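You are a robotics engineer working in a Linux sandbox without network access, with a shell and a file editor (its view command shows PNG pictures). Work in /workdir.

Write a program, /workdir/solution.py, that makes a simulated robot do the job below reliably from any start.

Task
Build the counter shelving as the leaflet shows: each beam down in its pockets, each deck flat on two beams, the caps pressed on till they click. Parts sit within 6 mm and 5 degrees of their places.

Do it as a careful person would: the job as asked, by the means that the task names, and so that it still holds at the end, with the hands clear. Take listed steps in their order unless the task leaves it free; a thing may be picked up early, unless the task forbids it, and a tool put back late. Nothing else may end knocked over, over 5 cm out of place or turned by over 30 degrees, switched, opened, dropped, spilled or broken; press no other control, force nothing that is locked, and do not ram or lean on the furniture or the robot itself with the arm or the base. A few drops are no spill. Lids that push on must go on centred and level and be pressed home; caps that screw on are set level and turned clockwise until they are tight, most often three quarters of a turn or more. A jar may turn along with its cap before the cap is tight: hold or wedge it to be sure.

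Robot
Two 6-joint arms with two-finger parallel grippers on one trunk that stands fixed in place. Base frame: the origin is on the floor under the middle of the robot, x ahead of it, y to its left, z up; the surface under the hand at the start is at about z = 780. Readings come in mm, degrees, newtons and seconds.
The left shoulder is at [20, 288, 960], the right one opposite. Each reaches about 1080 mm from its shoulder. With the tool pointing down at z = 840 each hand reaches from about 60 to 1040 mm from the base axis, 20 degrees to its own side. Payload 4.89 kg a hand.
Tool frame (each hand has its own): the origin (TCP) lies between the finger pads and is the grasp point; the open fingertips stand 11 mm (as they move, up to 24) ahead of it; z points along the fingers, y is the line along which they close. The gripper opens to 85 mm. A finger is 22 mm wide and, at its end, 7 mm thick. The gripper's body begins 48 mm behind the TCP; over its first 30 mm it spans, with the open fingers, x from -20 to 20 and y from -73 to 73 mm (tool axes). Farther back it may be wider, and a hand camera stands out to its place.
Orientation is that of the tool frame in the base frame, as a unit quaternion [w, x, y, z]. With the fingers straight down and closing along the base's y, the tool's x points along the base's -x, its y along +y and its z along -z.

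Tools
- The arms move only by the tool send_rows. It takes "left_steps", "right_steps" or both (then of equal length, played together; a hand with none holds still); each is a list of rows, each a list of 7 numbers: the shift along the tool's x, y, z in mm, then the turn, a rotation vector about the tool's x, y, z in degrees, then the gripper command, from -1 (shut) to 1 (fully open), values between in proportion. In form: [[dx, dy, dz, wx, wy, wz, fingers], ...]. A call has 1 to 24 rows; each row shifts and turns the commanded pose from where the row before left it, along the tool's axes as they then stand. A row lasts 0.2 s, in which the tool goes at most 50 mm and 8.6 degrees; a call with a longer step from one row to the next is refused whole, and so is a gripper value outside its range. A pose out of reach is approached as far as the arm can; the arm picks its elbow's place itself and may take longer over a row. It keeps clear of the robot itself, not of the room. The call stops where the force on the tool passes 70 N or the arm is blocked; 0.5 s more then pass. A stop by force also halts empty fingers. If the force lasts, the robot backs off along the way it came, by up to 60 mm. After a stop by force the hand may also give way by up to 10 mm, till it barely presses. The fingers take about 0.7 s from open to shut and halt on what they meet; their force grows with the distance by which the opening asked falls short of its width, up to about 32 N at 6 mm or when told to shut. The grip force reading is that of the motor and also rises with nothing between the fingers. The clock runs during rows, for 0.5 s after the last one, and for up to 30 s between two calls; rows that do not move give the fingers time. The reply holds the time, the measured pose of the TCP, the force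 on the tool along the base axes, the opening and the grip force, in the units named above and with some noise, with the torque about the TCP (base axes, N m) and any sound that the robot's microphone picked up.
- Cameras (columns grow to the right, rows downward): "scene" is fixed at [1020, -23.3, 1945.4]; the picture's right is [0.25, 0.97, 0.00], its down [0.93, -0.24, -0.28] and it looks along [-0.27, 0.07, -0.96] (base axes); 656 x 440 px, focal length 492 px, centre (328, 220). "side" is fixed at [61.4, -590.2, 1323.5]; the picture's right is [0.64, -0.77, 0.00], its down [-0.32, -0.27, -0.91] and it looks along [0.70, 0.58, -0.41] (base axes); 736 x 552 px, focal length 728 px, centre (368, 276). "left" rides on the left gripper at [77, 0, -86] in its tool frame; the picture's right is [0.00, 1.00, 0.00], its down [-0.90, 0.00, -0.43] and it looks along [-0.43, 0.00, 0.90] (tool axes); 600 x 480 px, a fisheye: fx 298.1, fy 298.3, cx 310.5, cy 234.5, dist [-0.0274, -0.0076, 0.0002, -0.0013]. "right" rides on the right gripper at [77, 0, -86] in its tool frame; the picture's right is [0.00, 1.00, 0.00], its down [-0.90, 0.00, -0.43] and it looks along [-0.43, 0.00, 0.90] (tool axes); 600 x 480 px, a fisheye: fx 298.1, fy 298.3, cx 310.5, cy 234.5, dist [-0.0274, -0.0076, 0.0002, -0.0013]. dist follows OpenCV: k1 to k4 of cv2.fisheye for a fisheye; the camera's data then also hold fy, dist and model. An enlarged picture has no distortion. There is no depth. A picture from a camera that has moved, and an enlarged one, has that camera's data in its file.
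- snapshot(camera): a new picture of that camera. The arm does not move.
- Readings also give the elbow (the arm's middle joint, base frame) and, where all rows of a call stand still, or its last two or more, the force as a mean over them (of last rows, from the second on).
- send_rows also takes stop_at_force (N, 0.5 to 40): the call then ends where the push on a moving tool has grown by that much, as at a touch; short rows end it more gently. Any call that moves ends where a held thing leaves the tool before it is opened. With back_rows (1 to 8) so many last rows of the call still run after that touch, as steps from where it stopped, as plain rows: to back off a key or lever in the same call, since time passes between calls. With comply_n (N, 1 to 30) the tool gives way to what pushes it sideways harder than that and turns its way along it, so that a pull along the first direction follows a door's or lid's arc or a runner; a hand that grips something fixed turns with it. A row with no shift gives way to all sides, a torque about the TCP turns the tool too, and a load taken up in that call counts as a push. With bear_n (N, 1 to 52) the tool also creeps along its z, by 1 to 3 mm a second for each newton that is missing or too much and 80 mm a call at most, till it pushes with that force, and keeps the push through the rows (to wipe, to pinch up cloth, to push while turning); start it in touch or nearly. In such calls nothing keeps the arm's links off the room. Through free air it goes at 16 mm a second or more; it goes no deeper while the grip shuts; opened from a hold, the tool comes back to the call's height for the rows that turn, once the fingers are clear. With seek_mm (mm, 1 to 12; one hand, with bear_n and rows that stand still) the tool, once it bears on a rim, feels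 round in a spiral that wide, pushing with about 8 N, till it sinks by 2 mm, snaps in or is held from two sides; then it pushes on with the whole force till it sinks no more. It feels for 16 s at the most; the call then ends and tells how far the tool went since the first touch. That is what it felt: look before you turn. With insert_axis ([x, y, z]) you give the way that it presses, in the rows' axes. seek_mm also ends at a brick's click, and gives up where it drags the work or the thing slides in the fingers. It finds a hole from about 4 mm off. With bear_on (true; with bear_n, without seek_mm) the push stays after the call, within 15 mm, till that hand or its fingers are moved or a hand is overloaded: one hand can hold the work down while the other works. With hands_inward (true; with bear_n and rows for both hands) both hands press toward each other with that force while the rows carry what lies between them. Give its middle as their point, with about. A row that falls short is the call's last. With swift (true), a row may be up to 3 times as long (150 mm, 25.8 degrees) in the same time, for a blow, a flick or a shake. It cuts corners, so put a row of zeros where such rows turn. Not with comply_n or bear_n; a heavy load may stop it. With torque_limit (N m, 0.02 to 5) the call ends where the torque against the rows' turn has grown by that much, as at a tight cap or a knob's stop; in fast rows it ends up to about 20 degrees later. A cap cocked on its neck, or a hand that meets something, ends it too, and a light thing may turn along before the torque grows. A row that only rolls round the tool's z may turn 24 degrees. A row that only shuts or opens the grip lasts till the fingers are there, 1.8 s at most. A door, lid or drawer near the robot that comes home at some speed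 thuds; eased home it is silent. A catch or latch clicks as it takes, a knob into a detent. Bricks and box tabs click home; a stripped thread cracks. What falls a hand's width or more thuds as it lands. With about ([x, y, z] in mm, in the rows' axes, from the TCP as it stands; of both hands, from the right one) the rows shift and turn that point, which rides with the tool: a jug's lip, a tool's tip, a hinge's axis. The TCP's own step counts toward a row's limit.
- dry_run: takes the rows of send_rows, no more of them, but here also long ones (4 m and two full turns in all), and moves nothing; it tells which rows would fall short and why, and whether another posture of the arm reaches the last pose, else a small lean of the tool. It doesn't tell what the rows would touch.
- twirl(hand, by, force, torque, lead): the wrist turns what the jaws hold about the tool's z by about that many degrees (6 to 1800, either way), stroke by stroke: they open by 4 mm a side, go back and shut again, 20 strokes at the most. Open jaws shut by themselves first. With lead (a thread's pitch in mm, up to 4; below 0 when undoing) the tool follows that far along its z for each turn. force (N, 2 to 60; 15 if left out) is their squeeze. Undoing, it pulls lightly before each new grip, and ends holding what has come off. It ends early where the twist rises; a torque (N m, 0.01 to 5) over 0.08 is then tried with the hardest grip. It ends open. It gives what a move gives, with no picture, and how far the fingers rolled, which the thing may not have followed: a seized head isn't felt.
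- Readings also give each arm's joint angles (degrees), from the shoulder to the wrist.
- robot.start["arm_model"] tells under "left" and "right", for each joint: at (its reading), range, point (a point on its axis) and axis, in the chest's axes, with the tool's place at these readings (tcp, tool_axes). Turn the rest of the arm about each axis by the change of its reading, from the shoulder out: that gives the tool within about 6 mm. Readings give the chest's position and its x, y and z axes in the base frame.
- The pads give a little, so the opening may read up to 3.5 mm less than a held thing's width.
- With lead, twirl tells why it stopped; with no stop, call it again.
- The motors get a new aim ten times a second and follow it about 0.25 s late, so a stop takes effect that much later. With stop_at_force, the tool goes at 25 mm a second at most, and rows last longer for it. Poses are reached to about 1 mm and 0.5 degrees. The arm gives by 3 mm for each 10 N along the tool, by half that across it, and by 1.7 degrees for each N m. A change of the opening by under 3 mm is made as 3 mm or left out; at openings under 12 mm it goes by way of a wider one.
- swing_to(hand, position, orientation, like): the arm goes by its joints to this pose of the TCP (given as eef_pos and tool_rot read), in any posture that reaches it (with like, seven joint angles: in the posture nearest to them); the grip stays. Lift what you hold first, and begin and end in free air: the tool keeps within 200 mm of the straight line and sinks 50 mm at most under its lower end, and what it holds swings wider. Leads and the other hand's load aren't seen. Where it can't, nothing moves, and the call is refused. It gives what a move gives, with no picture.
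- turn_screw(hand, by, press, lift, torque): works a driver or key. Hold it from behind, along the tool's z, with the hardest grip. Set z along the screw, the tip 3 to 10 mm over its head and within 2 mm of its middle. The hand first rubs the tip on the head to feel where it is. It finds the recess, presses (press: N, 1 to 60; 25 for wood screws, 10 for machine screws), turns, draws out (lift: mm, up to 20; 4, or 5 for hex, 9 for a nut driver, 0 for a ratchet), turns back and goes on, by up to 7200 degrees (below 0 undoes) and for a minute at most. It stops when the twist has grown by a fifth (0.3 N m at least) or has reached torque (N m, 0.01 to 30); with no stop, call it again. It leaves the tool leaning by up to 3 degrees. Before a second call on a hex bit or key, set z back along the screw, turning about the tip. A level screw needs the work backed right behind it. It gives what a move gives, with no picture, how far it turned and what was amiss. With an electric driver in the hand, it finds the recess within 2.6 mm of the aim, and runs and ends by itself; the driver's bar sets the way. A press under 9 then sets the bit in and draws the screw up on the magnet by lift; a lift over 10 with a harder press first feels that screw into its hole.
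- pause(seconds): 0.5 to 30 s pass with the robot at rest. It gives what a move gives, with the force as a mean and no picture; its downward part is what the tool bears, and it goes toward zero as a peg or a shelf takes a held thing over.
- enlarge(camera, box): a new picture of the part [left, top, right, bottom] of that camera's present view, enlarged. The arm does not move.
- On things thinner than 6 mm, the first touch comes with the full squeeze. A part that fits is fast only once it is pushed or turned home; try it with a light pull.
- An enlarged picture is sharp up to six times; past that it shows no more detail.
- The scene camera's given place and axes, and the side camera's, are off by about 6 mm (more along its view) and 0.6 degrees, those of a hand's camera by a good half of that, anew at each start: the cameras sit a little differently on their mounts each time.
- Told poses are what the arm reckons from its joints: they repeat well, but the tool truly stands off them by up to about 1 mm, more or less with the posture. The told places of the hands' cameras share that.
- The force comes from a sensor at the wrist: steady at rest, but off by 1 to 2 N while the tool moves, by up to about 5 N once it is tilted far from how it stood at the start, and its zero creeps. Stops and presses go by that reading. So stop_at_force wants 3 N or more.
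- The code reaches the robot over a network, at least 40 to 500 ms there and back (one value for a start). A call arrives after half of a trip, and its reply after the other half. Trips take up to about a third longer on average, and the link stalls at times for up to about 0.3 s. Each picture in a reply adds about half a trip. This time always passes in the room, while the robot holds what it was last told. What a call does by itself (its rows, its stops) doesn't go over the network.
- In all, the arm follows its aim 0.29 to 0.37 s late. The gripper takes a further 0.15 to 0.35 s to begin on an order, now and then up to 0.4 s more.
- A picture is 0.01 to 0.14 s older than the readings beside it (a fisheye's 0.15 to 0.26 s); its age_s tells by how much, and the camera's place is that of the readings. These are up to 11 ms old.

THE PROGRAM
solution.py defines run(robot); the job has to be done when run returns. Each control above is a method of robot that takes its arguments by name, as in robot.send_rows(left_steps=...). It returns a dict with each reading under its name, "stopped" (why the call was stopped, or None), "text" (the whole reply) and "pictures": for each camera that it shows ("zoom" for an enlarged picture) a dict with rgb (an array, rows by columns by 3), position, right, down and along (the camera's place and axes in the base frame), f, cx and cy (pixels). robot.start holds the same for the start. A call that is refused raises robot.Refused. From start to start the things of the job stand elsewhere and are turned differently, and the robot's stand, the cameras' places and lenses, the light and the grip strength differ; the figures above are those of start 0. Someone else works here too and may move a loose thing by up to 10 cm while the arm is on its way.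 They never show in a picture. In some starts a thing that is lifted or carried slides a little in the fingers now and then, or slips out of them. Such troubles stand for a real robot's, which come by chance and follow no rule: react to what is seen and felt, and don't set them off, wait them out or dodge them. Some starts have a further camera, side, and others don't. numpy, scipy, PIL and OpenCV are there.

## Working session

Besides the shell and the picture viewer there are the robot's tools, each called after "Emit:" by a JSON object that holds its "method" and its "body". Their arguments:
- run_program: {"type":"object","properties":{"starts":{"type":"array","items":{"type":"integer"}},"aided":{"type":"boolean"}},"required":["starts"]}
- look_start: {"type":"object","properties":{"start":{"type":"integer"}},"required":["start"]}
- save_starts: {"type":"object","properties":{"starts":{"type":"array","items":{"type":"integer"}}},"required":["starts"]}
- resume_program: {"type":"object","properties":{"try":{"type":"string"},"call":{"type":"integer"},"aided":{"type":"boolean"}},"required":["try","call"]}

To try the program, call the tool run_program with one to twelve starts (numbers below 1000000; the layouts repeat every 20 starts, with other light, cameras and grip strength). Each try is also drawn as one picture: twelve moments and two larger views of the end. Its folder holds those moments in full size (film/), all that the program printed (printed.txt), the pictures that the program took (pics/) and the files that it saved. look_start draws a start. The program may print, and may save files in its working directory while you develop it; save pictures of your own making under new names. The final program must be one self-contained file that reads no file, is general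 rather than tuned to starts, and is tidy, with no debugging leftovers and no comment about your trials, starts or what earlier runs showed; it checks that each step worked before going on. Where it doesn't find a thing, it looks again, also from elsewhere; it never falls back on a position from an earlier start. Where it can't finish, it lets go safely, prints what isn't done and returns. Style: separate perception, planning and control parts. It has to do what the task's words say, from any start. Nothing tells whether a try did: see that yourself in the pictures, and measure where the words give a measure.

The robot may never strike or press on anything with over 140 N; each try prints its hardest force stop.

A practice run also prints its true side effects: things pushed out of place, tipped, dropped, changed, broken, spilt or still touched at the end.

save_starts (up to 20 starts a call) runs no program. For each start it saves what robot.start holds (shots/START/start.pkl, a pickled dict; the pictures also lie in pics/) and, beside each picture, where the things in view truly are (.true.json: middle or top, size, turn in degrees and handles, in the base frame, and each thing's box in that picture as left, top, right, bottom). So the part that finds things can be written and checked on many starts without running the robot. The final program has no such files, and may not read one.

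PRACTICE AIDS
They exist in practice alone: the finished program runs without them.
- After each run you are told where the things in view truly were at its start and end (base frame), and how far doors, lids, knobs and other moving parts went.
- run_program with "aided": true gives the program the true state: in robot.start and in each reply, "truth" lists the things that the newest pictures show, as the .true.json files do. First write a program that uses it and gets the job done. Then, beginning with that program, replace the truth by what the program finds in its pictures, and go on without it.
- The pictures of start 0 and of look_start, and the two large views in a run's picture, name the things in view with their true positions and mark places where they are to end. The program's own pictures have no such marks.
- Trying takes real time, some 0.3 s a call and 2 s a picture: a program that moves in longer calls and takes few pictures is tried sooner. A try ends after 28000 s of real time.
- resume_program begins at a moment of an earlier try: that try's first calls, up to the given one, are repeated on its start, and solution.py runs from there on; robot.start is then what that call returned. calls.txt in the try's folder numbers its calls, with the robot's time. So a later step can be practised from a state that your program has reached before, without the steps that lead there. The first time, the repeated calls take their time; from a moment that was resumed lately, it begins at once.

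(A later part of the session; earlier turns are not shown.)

```bash
cd /workdir; cat src/f_find.py
```

```text
# ---------------------------------------------------------------- perception: finding things

TABLE_Z, FARTHEST, BENCH_EDGE = 780.0, 1150.0, -92.0
BENCH = np.array([(520.0, -800.0, TABLE_Z), (1270.0, 800.0, TABLE_Z)])


def ramp(values, low, high):
    return np.clip((values - low) / (high - low), 0, 1)


# How well a pixel fits each surface, from its lightness, redness and blueness against the table's.
COLOURS = {
    "post": lambda light, red, blue: ramp(-light, 0.7, 1.15) * ramp(blue - red, 0.12, 0.27),
    "beam": lambda light, red, blue: ramp(-red, 0.26, 0.4),
    "cap": lambda light, red, blue: ramp(red, 0.32, 0.46),
    "white": lambda light, red, blue: ramp(light, -0.1, 0.2) * ramp(blue, 0.04, 0.1) * ramp(red, -0.2, -0.12),
    "mat": lambda light, red, blue: ramp(blue - red, 0.14, 0.22) * ramp(-light, -0.05, 0.1),
    "table": lambda light, red, blue: ramp(red - blue, -0.19, -0.13) * ramp(-red, -0.13, -0.09) * ramp(light, -1.9, -1.6),
}


def tone_of(colours):
    logs = np.log(colours)
    return np.stack([logs.mean(-1), logs[..., 0] - logs[..., 1], logs[..., 2] - logs[..., 1]], -1)


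def grid_of(low, high, step):
    return np.stack(np.meshgrid(*(np.arange(a, b + 1e-6, s) for a, b, s in zip(low, high, step)), indexing="ij"), -1)


def bench_tones(view):
    uv = view.project(grid_of(*BENCH, (12, 12, 1)).reshape(-1, 3))[0]
    uv = uv[view.contains(uv)]
    return tone_of(sample(view.blurred(1.5), uv)) if len(uv) else np.zeros((0, 3))


def learn_table_tone(views):
    """Finds each camera's colour of the table: the commonest among the warm ones on the bench."""
    for camera in {view.camera for view in views}:
        tones = np.vstack([bench_tones(view) for view in views if view.camera is camera])
        tones = tones[tones[:, 1] - tones[:, 2] > np.median(tones[:, 1] - tones[:, 2])]
        tone = np.median(tones, 0)
        for width in (0.08, 0.05, 0.04):
            tone = np.median(tones[np.abs(tones - tone)[:, 1:].max(1) < width], 0)
        camera.table_tone = tone


def colour_map(view, name):
    if name in view.layers:
        return view.layers[name]
    if "tones" not in view.layers:
        table = view.camera.table_tone.copy()
        tones = bench_tones(view)
        bare = tones[np.abs(tones - table)[:, 1:].max(1) < 0.04, 0]
        if len(bare) > 30:
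            table[0] = np.clip(np.percentile(bare, 70), table[0] - 0.3, table[0] + 0.3)
        view.layers["tones"] = (tone_of(view.blurred(0.7)) - table).astype(np.float32)
    fitting = COLOURS["white" if name == "deck" else name](*view.layers["tones"].transpose(2, 0, 1))
    if name in ("post", "deck"):
        # A post's keyholes count as post; of all that is white, only thin strips count as a deck's handle.
        size = (int((9 if name == "post" else 16) * view.f / max(view.eye[2] - TABLE_Z - 30, 100)) | 1) + 2
        kernel = cv2.getStructuringElement(cv2.MORPH_ELLIPSE, (size, size))
        fitting = cv2.morphologyEx(fitting, cv2.MORPH_CLOSE if name == "post" else cv2.MORPH_TOPHAT, kernel)
    view.layers[name] = fitting
    return view.layers[name]


class Evidence:
    """For each cell of a space, the share of the views that show a colour there, and their number."""

    def __init__(self, views, colour, low, high, step, hiders=()):
        self.low, self.step = np.array(low, float), np.array(step, float)
        self.cells = grid_of(low, high, step).astype(np.float32)
        total, self.count = np.zeros((2, *self.cells.shape[:3]), np.float32)
        for view in views:
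            uv, depth = view.project(self.cells)
            inside = view.contains(uv) & (depth > 40)
            if inside.any():
                limit = np.where(cv2.dilate(view.covered(view.blockers), np.ones((7, 7), np.uint8)), 0, view.depths(hiders))
                column, row = uv[inside].round().astype(int).T
                seen = depth[inside] < limit[row, column] - 1
                total[inside] += colour_map(view, colour)[row, column] * seen
                self.count[inside] += seen
        self.share = total / np.maximum(self.count, 1)

    def keep_thin(self, width):
        size = int(width / self.step[0]) | 1
        self.share -= ndimage.grey_opening(self.share, (size, size, 1))

    def scan(self, inside, outside, rotations, heights, least):
        """Yields the poses at which a template fits, best first. What a pose explains is not used again."""
        votes = ((self.share - 0.3) * np.minimum(self.count / 2, 1)).astype(np.float32)
        points = np.vstack([inside, outside])
        weights = np.r_[np.full(len(inside), 1 / len(inside)), np.full(len(outside), -1 / max(len(outside), 1))]
        pad = int(np.linalg.norm(points, axis=1).max() / self.step[0]) + 2
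        votes = np.pad(votes.transpose(2, 0, 1), ((1, 1), (2 * pad, 2 * pad), (2 * pad, 2 * pad)))
        shown = np.argwhere(votes.max(0) > 0.25)
        if not len(shown):
            return
        (i0, j0), (i1, j1) = np.maximum(shown.min(0) - pad // 2, 2 * pad), shown.max(0) + pad // 2
        options = list(itertools.product(rotations, heights))
        shifts = np.array([np.round((points @ R.T + (z - self.low[2]) * Z) / self.step) for R, z in options], int)
        shifts[..., 2] = np.clip(shifts[..., 2] + 1, 0, len(votes) - 1)
        best, which = np.full((i1 - i0, j1 - j0), -np.inf, np.float32), np.zeros((i1 - i0, j1 - j0), int)
        for n, shift in enumerate(shifts):
            score = np.zeros_like(best)
            for (i, j, k), weight in zip(shift, weights):
                cv2.scaleAdd(votes[k, i0 + i:i1 + i, j0 + j:j1 + j], weight, score, score)
            which[score > best] = n
            best = np.maximum(best, score)
        rows, columns = np.nonzero(best > least)
        cells = shifts[which[rows, columns]] + np.column_stack([rows + i0, columns + j0, 0 * rows])[:, None]
        while len(cells):
            scores = votes[cells[..., 2], cells[..., 0], cells[..., 1]] @ weights
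            n = int(np.argmax(scores))
            if scores[n] < least:
                return
            R, z = options[which[rows[n], columns[n]]]
            yield pose((*(self.low[:2] + (np.array([rows[n] + i0, columns[n] + j0]) - 2 * pad) * self.step[:2]), z), R)
            for i, j, k in cells[n, :len(inside)]:
                near = votes[max(k - 4, 0):k + 5, i - 3:i + 4, j - 3:j + 4]
                near[:] = np.minimum(near, 0)


def turns(first, last, step, then=np.eye(3)):
    return [rot(Z, angle) @ then for angle in np.arange(first, last + 1e-6, step)]


def sheet(x, y, step, R=np.eye(3)):
    return grid_of((x[0], y[0], 0), (x[1], y[1], 0), (step, step, 1)).reshape(-1, 3) @ R.T


def frame(half_x, half_y, step):
    points = sheet((-half_x, half_x), (-half_y, half_y), step)
    return points[(np.abs(points[:, :2]) > (half_x - step / 2, half_y - step / 2)).any(1)]


NOTHING = np.zeros((0, 3))
LEVEL = np.array([30.0, 30.0, 10.0, 0.02, 0.02, 10.0])


def first_fitting(poses, shape, views, others, reaches, slack, least, tries=4):
    found = (fit(Thing(shape, T), views, others, reaches, slack) for T in itertools.islice(poses, tries))
    return next((thing for thing in found if thing.score > least), None)


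def find_stand(views):
    """The leaflet's stand, upright or toppled onto its back."""
    evidence = Evidence(views, "white", BENCH[0] + 5 * Z, BENCH[1] + 290 * Z, (10, 10, 10))
    panel = sheet((20, 280), (-190, 190), 63.3, STAND_FOLD)
    beside = np.vstack([sheet((20, 280), (y, y), 32, STAND_FOLD) for y in (-232, 232)] + [sheet((325, 325), (-190, 190), 63, STAND_FOLD)])
    plate, beside_plate = sheet((15, 175), (-190, 190), 53.3), np.vstack([sheet((15, 175), (y, y), 20) for y in (-232, 232)])
    guesses = [*itertools.islice(evidence.scan(panel, beside, turns(-30, 30, 3), [TABLE_Z + 4], 0.1), 1),
               *itertools.islice(evidence.scan(np.vstack([plate, panel[:21]]), beside_plate, turns(-30, 30, 3, rot(Y, 87)),
                                               [TABLE_Z + 195], 0.1), 1)]
    guesses = [Thing(STAND, shifted(T, back * X)) for T in guesses for back in (-30, -15, 0, 15)]
    stand = best_fit(guesses, views, reaches=(20, 15, 8, 4, 2)) if guesses else None
    return stand if stand and stand.score > 0.35 else None


def find_tray(views, hiders):
    top = TABLE_Z + MAT_THICKNESS
    evidence = Evidence(views, "mat", BENCH[0] + 8 * Z, BENCH[1] + 8 * Z, (5, 5, 5), hiders)
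    inside = np.vstack([sheet((-50, 265), (y, y), 35) for y in (-428, -230, 230, 428)] + [sheet((x, x), (-420, 420), 60) for x in (-52, 76)])
    outside = np.vstack([sheet((-50, 265), (y, y), 35) for y in (-453, 453)] + [sheet((-75, -75), (-420, 420), 60)]
                        + [sheet((290, 290), (y, y + 180), 45) for y in (-420, 240)])
    return first_fitting(evidence.scan(inside, outside, turns(-20, 20, 1), [top], 0.2), TRAY, views, hiders, (8, 5, 3, 1.5), LEVEL, 0.25)


def find_base(views, others, near):
    """The base plate with all that stands on it, looked for outward from where it is thought to be."""
    shifts = sorted(sheet((-100, 100), (-100, 100), 12.5), key=np.linalg.norm)
    poses = (near.T @ pose(shift, rot(Z, angle)) for shift in shifts for angle in (0, -6, 6))
    return first_fitting(poses, near.shape, views, others, (8, 5, 3, 1.5, 1), LEVEL, 0.42, None)


def rod(axis, half_length, step):
    return np.linspace(-half_length, half_length, 1 + round(2 * half_length / step))[:, None] * axis


LYING_POST = np.column_stack([Y, Z, X])


def part_places(shape, views, hiders, low, high):
    """Yields rough poses of such parts between two corners, likeliest first."""
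    heights = np.arange(low[2] + 7, high[2] + 1, 7.0)
    evidence = Evidence(views, shape.kind, (*low[:2], low[2] + 7), (*high[:2], high[2] + 14), (4, 4, 7), hiders)
    evidence.keep_thin(24 if shape is DECK else 56)
    if shape is POST:
        tall = Evidence(views, shape.kind, (*low[:2], low[2] + 40), (*high[:2], low[2] + 240), (4, 4, 25), hiders)
        tall.keep_thin(56)
        yield from (shifted(T, -11 * Z) for T in tall.scan(rod(Z, 87.5, 25), NOTHING, [np.eye(3)], [low[2] + 140], 0.35))
        slants = [R for slope in (0, -6, 6, -13, 13) for R in turns(0, 177, 3, rot(Y, slope) @ LYING_POST)]
        yield from evidence.scan(rod(Z, 120, 10), NOTHING, slants, heights[:-1], 0.07)
    elif shape is BEAM:
        slants = [R for slope in (0, -7, 7) for R in turns(0, 177, 3, rot(Y, slope))]
        yield from evidence.scan(rod(X, 92, 9), NOTHING, slants, heights[:-1], 0.15)
    elif shape is DECK:
        yield from (shifted(T, -28 * Z) for T in evidence.scan(rod(Y, 32, 6), NOTHING, turns(0, 176, 4), heights[2:], 0.15))
    else:
        yield from evidence.scan(grid_of((-6, -6, -4), (6, 6, 4), (6, 6, 8)).reshape(-1, 3), NOTHING, [np.eye(3)], heights[:-1], 0.25)


def fit_part(shape, T, views, others):
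    """Fits a part from a rough pose, trying each way up that it may lie."""
    if shape is POST:
        bars = [fit(Thing(BAR, T @ pose(rotation=rot(Z, roll))), views, others, (10, 6, 3, 1.5)) for roll in (0, 45, 90, 135)]
        bars.sort(key=lambda bar: -bar.score)
        rolls = [bars[0].T, bars[1].T, bars[0].T @ pose(rotation=rot(Z, 90))]
        tries = [slid(Thing(POST, T @ pose(rotation=rot(Y, flip))), views, others, Z, np.arange(-54, 55, 2.0))
                 for T in rolls for flip in (0, 180)]
        guesses = [thing for _, thing in sorted(tries, key=lambda pair: -pair[0])[:3]]
        return best_fit(guesses, views, others, (4, 3, 1.5, 1))
    if shape is BEAM:
        beam = best_fit([Thing(BEAM, T @ pose(rotation=rot(X, roll))) for roll in (0, 45, 90, 135)], views, others, (7, 4, 2))
        tries = [slid(Thing(BEAM, beam.T @ pose(rotation=rot(X, flip))), views, others, X, np.arange(-40, 41, 2.0)) for flip in (0, 180)]
        return way_up(best_fit([thing for _, thing in tries], views, others, (3, 1.5, 1)), views, others)
    if shape is DECK:
        return best_fit([Thing(DECK, shifted(T, up * Z)) for up in (-6, 0, 6)], views, others, (7, 4, 2, 1))
    lyings = [R for lying in (np.eye(3), rot(X, 90), rot(Y, 90)) for R in turns(0, 150, 30, lying)]
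    cap = best_fit([Thing(CAP, pose(T[:3, 3], R)) for R in lyings], views, others, (7, 4, 2, 1))
    return way_up(cap, views, others)


def cap_marks(cap, view):
    """How clearly a view shows the seam under a cap's roof, and its dark opening, where this pose has them."""
    def light(y, z):
        return math.log(sample(view.blurred(0.7), view.project(apply(cap.T, rod(X, 8, 2) + (0, y, z)))[0]).mean())

    sight = unit(apply(inv(cap.T), view.eye))
    side, level = math.copysign(10, sight[1]), CAP_HEIGHT / 2 - CAP_ROOF
    seam = max(min(light(side, z - 1.7), light(side, z + 1.7)) - light(side, z) for z in level + np.linspace(-1.5, 1.5, 9))
    opening = min(light(-8.5, -9), light(8.5, -9)) - min(light(y, -9) for y in (-4, 0, 4))
    return (abs(sight[1]) > 0.35) * abs(sight[1]) * np.clip(seam - 0.025, -0.025, 0.06) \
        + (sight[2] < -0.35) * abs(sight[2]) * np.clip(0.3 * (opening - 0.2), -0.04, 0.06)


def notch_marks(beam, view, others):
    """How much more of the beam's colour a view shows along its tabs' lower edges than in the notches above them."""
    total, flipped = 0.0, Thing(BEAM, beam.T @ pose(rotation=rot(X, 180)))
    for end in (-92, 92):
        notch, edge = (apply(T, rod(X, 4, 2) + (end, 0, 9.7)) for T in (beam.T, flipped.T))
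        points = np.vstack([notch, edge])
        uv = view.project(points)[0]
        open_behind = all(np.isinf(Solids([thing]).entry(view.eye, spot - view.eye)).all() for thing, spot in ((beam, notch), (flipped, edge)))
        if open_behind and view.contains(uv).all() and not Solids([*others, *view.blockers]).hide(view.eye, points).any():
            in_notch, on_edge = sample(colour_map(view, "beam"), uv).reshape(2, -1).mean(1)
            total += on_edge - in_notch
    return total


def way_up(part, views, others):
    """Tells a part's top from its other sides, where its outline alone doesn't."""
    if part.shape is BEAM:
        tries = [fit(Thing(BEAM, part.T @ pose(rotation=rot(X, roll))), views, others, (2, 1.5, 1)) for roll in (0, 180)]
        return max(tries, key=lambda beam: beam.score + 0.2 * (beam.T[2, 2] > 0.9) + 0.05 * sum(notch_marks(beam, view, others) for view in views))
    return cap_way_up(part, views, others) if part.shape is CAP else part


def cap_way_up(cap, views, others):
    """Tells which of a cap's four long faces is its top. It stands upright unless its marks show otherwise."""
    clear = [view for view in views if view.contains(view.project(cap.corners())[0]).all()
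             and not Solids([*others, *view.blockers]).hide(view.eye, cap.at[None] + 6 * Z).any()]
    tries = [Thing(CAP, cap.T @ pose(rotation=rot(X, roll))) for roll in (0, 90, 180, 270)]
    marks, best = max(((sum(cap_marks(tried, view) for view in clear), tried) for tried in tries), key=lambda pair: pair[0])
    guesses = [best] if marks > 0.025 or best.T[2, 2] > 0.8 else [Thing(CAP, pose(cap.at, R)) for R in turns(0, 165, 15)]
    return best_fit(guesses, views, others, (5, 3, 1.5, 1))


def colour_share(thing, views, others):
    """How much of a thing's visible body has its colour, where no other part of its kind accounts for that."""
    body = thing.shape.spheres[thing.shape.coloured, :3]
    points, shares = apply(thing.T, body[::1 + len(body) // 40]), []
    alike = Solids([other for other in others if other.shape is thing.shape])
    for view in views:
        uv = view.project(points)[0]
        shown = view.contains(uv)
        if shown.any():
            shown &= ~Solids([*others, *view.blockers]).hide(view.eye, points) & np.isinf(alike.entry(view.eye, points - view.eye, -3))
            shares.extend(np.minimum((1 + grazes(view, thing)) * sample(colour_map(view, thing.shape.kind), uv), 1)[shown])
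    return float(np.sum(shares) / (len(shares) + 2))


def can_lie(part, others, slack=0.0):
    """Whether a part is on the bench and not inside other things, given that its pose is off by up to slack."""
    if part.at[0] > FARTHEST or part.corners()[:, 2].min() < TABLE_Z - 9 - slack:
        return False
    if any(other.shape is TRAY and apply(inv(other.T), part.at)[0] < BENCH_EDGE - 8 - slack for other in others):
        return False
    spheres = part.spheres()
    return np.mean(Solids(others).gaps(spheres) < -0.5 * spheres[:, 3] - 1 - slack) <= 0.3


def merit(part, views, others):
    """Rates a fitted part by its edges and colour; zero where it can't lie."""
    if part.support < 20 or not can_lie(part, others):
        return 0.0
    return part.score * min(1.0, colour_share(part, views, others) + 0.25)


def dark_ends(view, known):
    """Yields the places on the table, clearest first, where a view from low down shows a patch like a post's end."""
    spots = view.on_level(grid_of((0, 0), view.size - 1, (4, 4)).reshape(-1, 2), TABLE_Z)
    spots = spots[np.abs(np.linalg.norm(spots - view.eye, axis=1) - 300) < 220]
    ahead = (spots - view.eye) * (1, 1, 0)
    ahead /= np.linalg.norm(ahead, axis=1, keepdims=True)
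    lightness = np.log(view.blurred(1.5).mean(2))

    def light(sides, aheads, ups):
        return np.mean([sample(lightness, view.project(spots + a * np.cross(Z, ahead) + b * ahead + c * Z)[0])
                        for a, b, c in itertools.product(sides, aheads, ups)], 0)

    around = [light((-7, 0, 7), (-5, -10), [0]), light((-7, 0, 7), [0], (15.5, 17)), np.maximum(*(light([a], [0], (3, 7, 11)) for a in (-13, 13)))]
    scores = np.min(around, 0) - light((-7, 0, 7), [0], (2, 7, 12)) if len(spots) else np.zeros(0)
    spots = spots[np.argsort(-scores)][:np.count_nonzero(scores > 0.1)]
    spots = spots[~Solids([*known, *view.blockers]).hide(view.eye, spots + 7 * Z)]
    while len(spots):
        yield spots[0]
        spots = spots[np.linalg.norm(spots - spots[0], axis=1) > 30]


def low_posts(views, known):
    """The best fits of a post that lies flat on the table and shows one end to a view from low down."""
    views, guesses, flat = [view for view in views if view.eye[2] < TABLE_Z + 130], [], np.array([30.0, 0.7, 30.0, 0.3, 20.0, 0.7])
    for view in views:
        for end in itertools.islice(dark_ends(view, known), 3):
            bearing = math.degrees(math.atan2(*(end - view.eye)[1::-1]))
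            guesses += [Thing(POST, pose(end + 7 * Z, R) @ pose(POST_LENGTH / 2 * Z, rot(Y, flip)))
                        for R in turns(bearing - 63, bearing + 63, 7, LYING_POST) for flip in (0, 180)]
    tries = [fit(guess, views, known, (6, 4, 2), flat) for guess in guesses if can_lie(guess, known, 3.0)]
    return [fit(tried, views, known, (4, 3, 1.5, 1), flat) for tried in sorted(tries, key=lambda tried: -merit(tried, views, known))[:8]]


LEAST_MERIT, SURE_MERIT = 0.36, 0.55


def find_parts(shape, views, known, wanted, low=BENCH[0], high=BENCH[1] + 63 * Z):
    """Up to wanted parts of a shape that aren't among the known things, best first."""
    hiders = [thing for thing in known if thing.shape is STAND]
    places = part_places(shape, views, hiders, low, np.minimum(high, (FARTHEST + 100, 1e4, 1e4)))
    found, doubtful = [], []
    places = (T for T in itertools.islice(places, 80) if can_lie(Thing(shape, T), known + found, 6.0))
    for T in itertools.islice(places, 2 * wanted + (20 if shape is DECK else 5)):
        part = fit_part(shape, T, views, known + found)
        part.merit = merit(part, views, known + found)
        (found if part.merit > SURE_MERIT else doubtful).append(part)
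        if len(found) == wanted:
            return found
    doubtful += low_posts(views, known + found) if shape is POST else []
    while doubtful and len(found) < wanted:
        part = max(doubtful, key=lambda part: merit(part, views, known + found))
        doubtful.remove(part)
        tries = [part, fit_part(shape, part.T, views, known + found)]
        part.merit, part.T = max(((merit(tried, views, known + found), tried.T) for tried in tries), key=lambda pair: pair[0])
        if part.merit < LEAST_MERIT:
            break
        found.append(part)
    return found


class Clutter:
    """Everything else on the bench, as the space that no view shows to be empty."""

    STEP, LOW, HIGH = 8.0, np.array([480.0, -900.0, TABLE_Z + 8]), np.array([1400.0, 900.0, TABLE_Z + 360])

    def __init__(self, views, known, tray):
        cells = grid_of(self.LOW, self.HIGH, [self.STEP] * 3).astype(np.float32)
        empty, full = np.zeros((2, *cells.shape[:3]), np.int8)
        for view in views:
            uv, depth = view.project(cells)
            inside = view.contains(uv) & (depth > 40)
            column, row = uv[inside].round().astype(int).T
            pixels = grid_of((0, 0), view.size - 1, (1, 1)).transpose(1, 0, 2)
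            ground = apply(inv(tray.T), view.on_level(pixels.reshape(-1, 2), TABLE_Z))[:, 0].reshape(pixels.shape[:2])
            limit = view.depths(known)
            bare = (cv2.blur(colour_map(view, "table"), (5, 5)) > 0.6) | (ground < BENCH_EDGE + 10) | (limit < 1e4)
            limit[cv2.dilate(view.covered(view.blockers), np.ones((13, 13), np.uint8)) > 0] = 0
            seen = depth[inside] < limit[row, column]
            empty[inside] += seen & bare[row, column]
            full[inside] += seen & ~bare[row, column]
            view.layers.clear()
        local = apply(inv(tray.T), cells)
        beyond = (cells[..., 0] > FARTHEST) | (np.abs(local[..., 1]) > 700) & (local[..., 0] > BENCH_EDGE)
        taken = np.where(empty + full > 0, full > 2 * empty, beyond) & ((local[..., 0] > 280) | (np.abs(local[..., 1]) > 445))
        taken &= np.cumsum(empty > 1 + full, axis=2) < 2
        self.taken = ndimage.binary_opening(taken, np.ones((2, 2, 2))) & (local[..., 0] > BENCH_EDGE)
        self.leave_out(known)

    def leave_out(self, things):
        """Clears what these things account for: the space in the stand, and the low patches that parts and their shadows leave."""
        index = np.argwhere(self.taken[:int((FARTHEST - self.LOW[0]) / self.STEP)])
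        cells = self.LOW + index * self.STEP
        for stand in (thing for thing in things if thing.shape is STAND):
            planes = spatial.ConvexHull(np.vstack([stand.corners(), stand.corners() * (1, 1, 0)])).equations
            self.taken[tuple(index[(cells @ planes[:, :3].T + planes[:, 3]).max(1) < self.STEP].T)] = False
        parts, labels = Solids([thing for thing in things if thing.shape.kind in COLOURS]), ndimage.label(self.taken)[0]
        for label, patch in enumerate(ndimage.find_objects(labels), 1):
            cells = self.LOW + (np.argwhere(labels[patch] == label) + [axis.start for axis in patch]) * self.STEP
            low, cells = cells[:, 2].max() < TABLE_Z + 45, cells[::1 + len(cells) // 100]
            if low and np.mean(parts.gaps(np.c_[cells, np.zeros(len(cells))]) < 25) > 0.5:
                self.taken[labels == label] = False
        self.distance = (ndimage.distance_transform_edt(~self.taken) * self.STEP - self.STEP / 2).astype(np.float32)

    def gaps(self, spheres):
        index = (spheres[:, :3] - self.LOW) / self.STEP
        cell = np.clip(index.round().astype(int), 0, np.array(self.distance.shape) - 1)
        outside = np.linalg.norm(index - cell, axis=1) * self.STEP
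        return np.hypot(self.distance[tuple(cell.T)], np.maximum(outside - self.STEP, 0)) - spheres[:, 3]

    def clearance(self, spheres):
        return float(self.gaps(spheres).min())
```

```bash
cd /workdir; cat src/m_watch.py src/p_job.py
```

```text
# ---------------------------------------------------------------- control: keeping the scene up to date

SEAT_SLACK = {POST: np.array([2.0, 2.0, 8.0, 1.0, 1.0, 1.0]), BEAM: np.array([2.0, 2.0, 6.0, 0.3, 4.0, 1.0]),
              DECK: np.array([3.0, 3.0, 5.0, 3.0, 3.0, 2.0]), CAP: np.array([1.0, 1.0, 4.0, 1.0, 1.0, 1.0])}
UNKNOWN_BENCH = Shape("bench", [block((560, 1500), (-1200, 1200), (0, TABLE_Z + 265))])


def box_round(place, reach, height):
    """Two corners of the space over the bench round a place."""
    return np.r_[np.maximum(place - reach, BENCH[0])[:2], TABLE_Z], np.r_[np.minimum(place + reach, BENCH[1])[:2], TABLE_Z + height]


class Lookout:
    """Moves the hands' cameras about and keeps the scene true to what they show."""

    def __init__(self, rig):
        self.rig, self.scene = rig, None
        self.unseen, self.refuted = dict(COUNTS), {shape: [] for shape in COUNTS}

    @property
    def free_arms(self):
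        return [arm for arm in self.rig.arms.values() if not arm.load]

    def solids(self):
        return self.scene.solids() if self.scene else Solids([Thing(UNKNOWN_BENCH, np.eye(4)), Thing(TRUNK, np.eye(4))])

    def missing(self, shape, least_merit=0.0):
        """How many parts of a shape aren't known, or not that well."""
        known = [part for part in self.scene.loose if part.merit >= least_merit] + self.scene.shelving() + self.rig.loads()
        return max(COUNTS[shape] - sum(thing.shape is shape for thing in known), 0)

    def overview(self):
        views = []
        for arm in self.free_arms:
            arm.other.park(self.solids())
            for q in overview_postures(arm.space(self.solids()), arm.side):
                if arm.go(q, self.solids()):
                    views.append(self.rig.picture(arm.side, OVERVIEW_CROP))
        return views

    def survey(self):
        """Calibrates the cameras and finds everything on the bench."""
        for arm in self.rig.arms.values():
            arm.straight(shifted(arm.aim, max(TABLE_Z + 370 - arm.aim[2, 3], 0) * Z), 40.0)
        views = self.overview()
        calibrate(views)
        learn_table_tone(views)
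        stand = find_stand(views)
        known = [stand] if stand else []
        tray = find_tray(views, known)
        base = tray and find_base(views, known, Thing(BASE, shifted(tray.T, PLATE_THICKNESS * Z)))
        if not base:
            raise Trouble("the base plate wasn't found")
        self.scene = Scene(tray, stand, base)
        self.detect(views)
        self.scene.clutter = Clutter(views, self.scene.things(), tray)
        self.peek(views, POST)

    def detect(self, views, low=BENCH[0], high=BENCH[1] + 63 * Z):
        """Adds to the scene the missing parts that the views show between two corners."""
        for shape in (shape for shape in COUNTS if self.missing(shape, SURE_MERIT)):
            found = find_parts(shape, views, self.scene.things(), self.missing(shape, SURE_MERIT), low, high)
            log("found", shape.kind, [(part.at, part.merit) for part in found] if len(found) < 3 else len(found))
            for part in found:
                self.admit(part)
            self.unseen[shape] = min(self.unseen[shape], self.missing(shape, SURE_MERIT))

    def admit(self, part):
        """Takes a newly found part into the scene. One that is seen well takes the place of one that isn't."""
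        shape, sure = part.shape, part.merit > SURE_MERIT
        if sure and not self.missing(shape):
            self.scene.loose.remove(min((other for other in self.scene.loose if other.shape is shape), key=lambda other: other.merit))
        if self.missing(shape) and (sure or all(math.dist(part.at, place) > 120 for place in self.refuted[shape])):
            self.scene.loose.append(part)
            if self.scene.clutter:
                self.scene.clutter.leave_out([part])

    def peek(self, views, shape):
        """Looks into the places that the views leave hidden, while a part of this shape is missing."""
        views, done = list(views), np.zeros((1, 3))
        for _ in range(3):
            spots = hidden_places(self.scene, views)
            spots = spots[spatial.distance.cdist(spots, done).min(1) > 100]
            if len(spots) < 4 or not self.missing(shape, SURE_MERIT):
                return
            close = spatial.distance.cdist(spots, spots) < 130
            spots = spots[close[close.sum(1).argmax()]]
            done = np.vstack([done, spots.mean(0)])
            log("peek", done[-1], len(spots))
            views += self.views(self.free_arms, spots, 260.0, 3)
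            self.detect(views, *box_round(done[-1], 280, 63))

    def look_over(self, *doubted):
        """Looks over the whole bench again, and gives up the parts of these shapes that were never seen well."""
        views = self.overview()
        if self.rig.shaken:
            self.find_fixtures(views)
        self.scene.loose = [part for part in self.scene.loose if part.shape not in doubted or part.merit > SURE_MERIT]
        self.refresh(views)
        self.detect(views)
        self.detect(views, *box_round(self.scene.base.at, 170, 290))
        return views

    def search(self, shape):
        """Looks everywhere for the parts of a shape."""
        self.peek(self.look_over(shape), shape)
        self.unseen[shape] = self.missing(shape, SURE_MERIT)

    def find_fixtures(self, views):
        """Finds the stand, the tray and the shelving anew."""
        scene, self.rig.shaken = self.scene, False
        scene.stand = find_stand(views) or scene.stand
        known = [scene.stand] if scene.stand else []
        tray, shelving = find_tray(views, known), find_base(views, known, joined(scene.shelving()))
        log("fixtures", tray and inv(scene.tray.T) @ tray.T, shelving and inv(scene.base.T) @ shelving.T)
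        if tray:
            scene.move_tray(tray.T)
        if shelving:
            scene.move_shelving(shelving.T)

    def catch_up(self, shape):
        """Looks again where things may have been moved unseen, and all over if a part of this shape has gone."""
        places = [place[:2] for place in self.rig.stirred]
        for k, place in enumerate(places):
            if all(math.dist(place, other) > 130 for other in places[:k]):
                log("stirred", place)
                self.search_near(np.r_[place, TABLE_Z])
        if self.missing(shape) > self.unseen[shape]:
            log("one has gone")
            self.search(shape)
        self.rig.stirred.clear()

    def view(self, arms, points, distance, earlier=(), subject=None):
        """A picture of some points from the best new side that one of the arms can reach, or None."""
        hiders, options = Solids(self.scene.things(subject)), []
        for arm in arms:
            space = Space(arm.kinematics, self.solids(), arm.parked_other, arm.opening, arm.load)
            found = viewpoints(space, arm.q, points, hiders, distance, new_side([view.eye for view in earlier], subject))
            options += [(cost, arm, q) for cost, q in itertools.islice(found, 3)]
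        for _, arm, q in sorted(options, key=lambda option: option[0]):
            arm.other.park(self.solids())
            if arm.go(q, self.solids()):
                return self.rig.picture_of(arm, padded(points, 28))
        return None

    def views(self, arms, points, distance, count, subject=None):
        views = []
        for _ in range(count):
            views += filter(None, [self.view(arms, points, distance, views, subject)])
        return views

    def inspect(self, part, arm, *other_poses):
        """Looks closely at a loose part. Tells whether it lies about where it was thought to, or at one of the other poses."""
        shape, poses = part.shape, (part.T, *other_poses)
        points = np.vstack([apply(T, shape.spheres[::1 + len(poses) * len(shape.spheres) // 24, :3]) for T in poses])
        views = self.views([arm], points, VIEW_DISTANCE[shape.kind], 2, part)
        others = self.scene.things(part)
        tries = [fit(part, views, others, (3, 1.5, 1), np.full(6, 2.0)), fit(part, views, others)]
        tries = [way_up(tried, views, others) for tried in tries]
        tries += [fit_part(shape, T, views, others) for T in poses]
        merits = [merit(tried, views, others) - 0.1 * self.scene.floats(tried, part) - 0.015 * min(k, 2) for k, tried in enumerate(tries)]
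        log("inspect", shape.kind, part.at, merits, [gap(t.T, part.T) for t in tries])
        if max(merits) < SURE_MERIT:
            tries += find_parts(shape, views, others, 1, *box_round(points.mean(0), 200, 63))
            merits += [tried.merit - 0.1 for tried in tries[len(merits):]]
            log("  wider", merits[-1], tries[-1].at)
        if max(merits) > 0.42:
            part.T, part.merit = tries[int(np.argmax(merits))].T, max(merits)
            self.refresh(views, part)
            return True
        self.scene.loose.remove(part)
        self.refuted[shape] += [part.at] * (part.merit < SURE_MERIT)
        self.search_near(part.at, views)
        return False

    def refresh(self, views, *without):
        """Fits the loose parts that these views show well, and forgets those that have gone."""
        for part in [part for part in self.scene.loose if not any(part is other for other in without)]:
            others = self.scene.things(part)
            shown = [len(s.edges) for s in sightings_of(part, views, others)]
            if sum(shown) > 0.3 * len(part.shape.edges):
                fitted = fit(part, views, others, slack=np.array([3.0, 3.0, 3.0, 4.0, 4.0, 4.0]))
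                if fitted.score > 0.55 and len(shown) > 1:
                    part.T = fitted.T
                elif fitted.score < 0.35 and colour_share(part, views, others) < 0.4:
                    log("gone", part.shape.kind, part.at, fitted.score)
                    self.scene.loose.remove(part)
                    self.rig.stirred.append(part.at)

    def search_near(self, place, views=()):
        """Looks for missing parts within a good hand's length of a place."""
        points = place * (1, 1, 0) + sheet((-150, 150), (-150, 150), 75) + (TABLE_Z + 30) * Z
        views = [*views, *self.views(self.free_arms, points, 330.0, 3)]
        self.refresh(views)
        self.detect(views, *box_round(place, 260, 63))
        if np.linalg.norm((place - self.scene.base.at)[:2]) < 250:
            self.detect(views, *box_round(self.scene.base.at, 170, 290))

    def glance(self, part, arm):
        """A last look at a part from just before the touch, to see that it is still there."""
        views, others = self.pictures_of(arm, padded(part.spheres()[:, :3], 20)), self.scene.things(part)
        if shown_edges(part, views, others) < 25:
            return
        fitted = fit(part, views, others, (4, 2, 1), np.full(6, 1.5))
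        log("glance", fitted.score, fitted.support, fitted.at - part.at, gap(fitted.T, part.T)[1])
        if fitted.score < 0.4:
            raise Trouble(f"a {part.shape.kind} has moved")
        part.T = fitted.T

    def watch(self, arm, tools, points):
        """Sets the other hand's camera beside the way that an arm is about to go. Tells whether it could."""
        helper, solids = arm.other, self.solids()
        postures = filter(lambda q: q is not None, (arm.space(solids).posture(T) for T in tools))
        swept = np.vstack([arm.spheres(q) for q in (arm.q, *postures)]) + (0, 0, 0, 12)
        hiders = Solids([*self.scene.things(), arm.hand(tools[-1])])
        space = Space(helper.kinematics, solids, swept, helper.width)
        found = viewpoints(space, helper.q, points, hiders, 300.0, along_level(unit(tools[-1][:3, 1] * (1, 1, 0) - 0.01 * X)))
        return any(helper.go(q, solids) for _, q in itertools.islice(found, 3))

    def find_load(self, arm, views=None):
        """Fits the part in a hand to pictures. Tells whether they agree with where it is then taken to be."""
        held, others = arm.held(), self.scene.things()
        if views is None:
            views = self.pictures_of(arm, padded(held.spheres()[:, :3], 25))
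        for view in views:
            view.blockers = [blocker for blocker in view.blockers if blocker.shape is not held.shape]
        closing = np.abs(arm.load.T[1, :3]) > 0.7
        loose, tight = np.r_[np.where(closing, 1.5, 8.0), np.where(closing, 10.0, 1.0)], np.r_[[1.0] * 3, np.where(closing, 0.05, 0.5)]
        side_on = shown_edges(held, [view for view in views if view.camera is not self.rig.cameras[arm.side]], others) > 20
        well_seen = side_on or held.shape in (POST, DECK)
        sag = unit(arm.T[:3, 1] * arm.T[2, 1] - Z)
        sunk = [Thing(held.shape, shifted(held.T, depth * sag)) for depth in (0, 5, 10)[:3 if well_seen else 1]]
        best = best_fit(sunk, views, others, (4, 3, 1.5, 1), loose if well_seen else tight)
        if best.score < 0.7:
            slips = [arm.T @ pose((x, 0, z + 12), rot(Y, turn)) @ pose(-12 * Z) @ arm.load.T
                     for turn in both(0, 5, 11, 20, 30) for x, z in ((0, 0), (7, 0), (-7, 0), (0, 7))]
            other = best_fit([Thing(held.shape, T) for T in slips], views, others, (6, 4, 2, 1), loose)
            best = other if other.score > best.score + (0.03 if side_on else 0.25) else best
        log("load", len(views), side_on, best.score, best.support, inv(held.T) @ best.T)
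        if best.score > 0.3:
            arm.load.T = inv(arm.T) @ best.T
        return best.score > 0.3 or shown_edges(held, views, others) < 25

    def find_shelving(self, views, side_views=(), hiders=()):
        """Fits the shelving to a hand's pictures, ties the other hand's to it, and finds the lean of each post."""
        scene = self.scene
        others = [*scene.things(*scene.shelving()), *hiders]
        for group in (views, side_views):
            whole = joined(scene.shelving())
            if shown_edges(whole, group, others) < 35:
                log("shelving not in view")
                continue
            whole = fit(whole, group, others, (5, 3, 1.5, 1), np.array([3.0, 3.0, 1.5, 0.2, 0.2, 0.7]))
            log("shelving", whole.score, whole.support, inv(scene.base.T) @ whole.T)
            if whole.score < 0.35:
                self.rig.shaken = True
                raise Trouble("the shelving isn't where it was")
            if group is views:
                scene.move_shelving(whole.T)
            for view in group:
                view.registration = scene.base.T @ inv(whole.T) @ view.registration
        for slot, post in scene.built.items():
            if slot.shape is POST:
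                fitted = fit(post, [*views, *side_views], [*scene.things(post), *hiders], (3, 1.5, 1), np.array([0.7, 0.7, 0.3, 0.3, 0.3, 0.3]))
                if fitted.score > 0.5 and fitted.support > 25:
                    post.T = fitted.T
                log("  post", slot.i, slot.j, fitted.score, fitted.support, apply(inv(scene.base.T) @ post.T, 125 * Z) - apply(slot.local, 125 * Z))

    def seated(self, slot, T, views):
        """Whether a part lies at its seat T, going by these views or, if they leave a doubt, by closer ones."""
        others = self.scene.things(self.scene.built.get(slot))
        for closer in (False, True):
            if closer:
                self.scene.built[slot] = Thing(slot.shape, T)
                views = self.views(self.free_arms, apply(T, WATCHED[slot.shape]), 260.0, 3, self.scene.built[slot])
                del self.scene.built[slot]
                self.find_shelving(views, hiders=[Thing(slot.shape, T)])
            part = fit(Thing(slot.shape, T), views, others, (5, 3, 1.5, 1), SEAT_SLACK[slot.shape])
            distance, angle = gap(part.T, T)
            log("SEATED", slot, part.score, part.support, inv(T) @ part.T)
            if part.score > 0.45 and distance < 3.5 and angle < 3.5:
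                return True
        self.detect(views, *box_round(self.scene.base.at, 170, 290))
        for part in self.scene.loose:
            if part.shape is slot.shape and any(np.all(np.less(gap(part.T @ S, T), (4, 5))) for S in part.shape.symmetries):
                self.scene.loose.remove(part)
                return True
        return False

    def pictures_of(self, arm, *groups):
        """A picture from where the hand stands of each group of points that its camera can see."""
        pictures = (self.rig.picture_of(arm, points) for points in groups)
        return [picture for picture in pictures if picture]


# ---------------------------------------------------------------- the job

MOST_MOVES, MOST_SEARCHES, MOST_DRAGS, MOST_HOOKINGS = 40, 3, 7, 4


class Job:
    """Works through the leaflet. Each move is chosen from the scene as it then is, so that a failed one is made good."""

    def __init__(self, rig):
        self.rig, self.arms = rig, list(rig.arms.values())
        self.lookout = Lookout(rig)
        self.handler = Handler(rig, self.lookout)
        self.inspected, self.far_part = [], None
        self.insertions = self.searches = self.drags = 0

    @property
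    def scene(self):
        return self.lookout.scene

    def build(self):
        """Makes moves till the shelving is done, or till they no longer lead anywhere."""
        moves, built = 0, 0
        while moves < MOST_MOVES and self.searches <= MOST_SEARCHES and self.undone():
            try:
                self.move()
            except Trouble as trouble:
                log("TROUBLE", trouble)
                self.inspected = []
            moves += 1
            if self.scene and len(self.scene.built) > built:
                built = len(self.scene.built)
                moves = self.searches = self.drags = 0
            checkpoint(self)

    def undone(self):
        slots = [slot for step in leaflet() for slot in step]
        return [slot for slot in slots if not self.scene or slot not in self.scene.built or slot in self.scene.unclicked]

    def move(self):
        if not self.scene:
            self.searches += 1
            return self.lookout.survey()
        if self.rig.shaken:
            self.searches += 1
            return self.lookout.look_over()
        if not self.scene.open_slots():
            return self.finish_cap(self.scene.unclicked[0])
        arm = next((arm for arm in self.arms if arm.load), None)
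        try:
            if not arm:
                return self.fetch(self.scene.open_slots()[0].shape)
            return self.hook(arm) if self.far_part else self.deliver(arm)
        except Lost as lost:
            log("LOST", lost.place)
            self.lookout.search_near(lost.place)
            raise

    def fetch(self, shape):
        """Takes a part of this shape, or does what brings one nearer to being taken."""
        self.far_part = None
        self.lookout.catch_up(shape)
        parts = [part for part in self.scene.loose if part.shape is shape]
        move = next_move(self.scene, self.arms, parts) or next_move(self.scene, self.arms, in_the_way(self.scene, parts))
        if move and move.part not in self.inspected:
            if not self.lookout.inspect(move.part, move.arm):
                return
            self.inspected.append(move.part)
            again = next_move(self.scene, self.arms, [move.part])
            if type(again) is not type(move) or again.cost > move.cost + 15:
                return
            move = again
        if not move:
            self.try_harder(shape, parts)
        elif isinstance(move, Pick) or self.drags < MOST_DRAGS or not self.take_hook(move.part):
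            self.carry_out(move)

    def try_harder(self, shape, parts):
        """Where no plain move is in sight: looks closely at the known parts, stretches for them, then looks for others."""
        part = next((part for part in parts if part not in self.inspected), None)
        if part:
            self.inspected.append(part)
            return self.lookout.inspect(part, min(self.arms, key=lambda arm: np.linalg.norm(arm.shoulder - part.at)))
        for part in parts:
            plan = self.drags < MOST_DRAGS and DragPlanner(self.scene, part, self.arms).drag(True)
            if plan:
                self.drags += 1
                return self.carry_out(plan[1])
        if not any(map(self.take_hook, parts)):
            self.searches += 1
            self.scene.failures.clear()
            self.lookout.search(shape)

    def carry_out(self, move):
        part, before = move.part, move.part.T
        self.inspected, self.insertions = [], 0
        log("MOVE", type(move).__name__, part.shape.kind, before, move.arm.side, move.cost, *([move.grasp.T] if isinstance(move, Pick) else [move.end, move.pressed, move.tools[0][:3, 3]]))
        passed = [Thing(part.shape, blend(before, move.end, t)) for t in np.linspace(0, 1, 8) if isinstance(move, Drag)]
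        self.rig.stirred += [other.at for other in in_the_way(self.scene, [part, *passed]) if other.shape is POST]
        try:
            if isinstance(move, Pick):
                return self.handler.take(move)
            self.drags += 1
            part.T = self.handler.drag(move)
        except Trouble:
            self.rig.stirred.append(before[:3, 3])
            raise
        if self.lookout.inspect(part, move.arm, before):
            self.inspected.append(part)

    def take_hook(self, part):
        """Sets about taking a beam with which to draw a part nearer. Tells whether there is a way."""
        self.drags, pick = 0, hook_pick(self.scene, self.arms, part)
        log("HOOK PICK", pick and pick.grasp.held)
        if pick and self.lookout.inspect(pick.part, pick.arm):
            planner = Planner(self.scene, pick.part, [pick.arm])
            for again in filter(planner.complete, planner.picks([pick.grasp])):
                self.far_part = part
                self.carry_out(again)
        return bool(pick)

    def hook(self, arm):
        """Draws the far part nearer with the held beam, till it can be lifted or the beam helps no more."""
        planner = DragPlanner(self.scene, self.far_part, self.arms)
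        wanted = self.far_part in self.scene.loose and self.drags < MOST_HOOKINGS and not planner.removal(grasps_of(planner.part.shape))
        if self.drags:
            self.lookout.find_load(arm)
        plan = wanted and planner.drag(True, HookPlanner(self.scene, self.far_part, arm, arm.load.T))
        if plan:
            return self.carry_out(plan[1])
        self.far_part, self.drags = None, 0

    def deliver(self, arm):
        """Builds the held part in if that is due and the grasp allows it, and else lays it down."""
        planner, grasp = Planner(self.scene, arm.held(), self.arms), held_grasp(arm)
        due = self.scene.open_slots()[0].shape is arm.load.shape and self.insertions < 2
        placing = due and planner.insertion(arm, grasp)
        if placing:
            self.insertions += 1
            log("INSERT", placing.slot, placing.cost)
            return self.handler.insert(arm, placing)
        placing = planner.staging(arm, grasp)
        if not placing:
            raise Trouble(f"there is no place to lay a {arm.load.shape.kind} down")
        log("STAGE", placing.poses[-1])
        return self.handler.put_down(arm, placing)

    def finish_cap(self, slot):
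        self.searches += 1
        if self.handler.press_home(slot):
            self.scene.unclicked.remove(slot)
            self.searches = 0

    def wind_up(self):
        """Lays down what is still held, and takes both hands clear."""
        for arm in self.arms:
            with contextlib.suppress(Trouble):
                if arm.load:
                    self.insertions = math.inf
                    self.deliver(arm)
            with contextlib.suppress(Trouble):
                arm.park(self.lookout.solids())


def run(robot):
    job = Job(Rig(robot))
    job.build()
    job.wind_up()
    undone = job.undone()
    print("Not done: " + ", ".join(map(str, undone)) if undone else "The shelving is built.")
```

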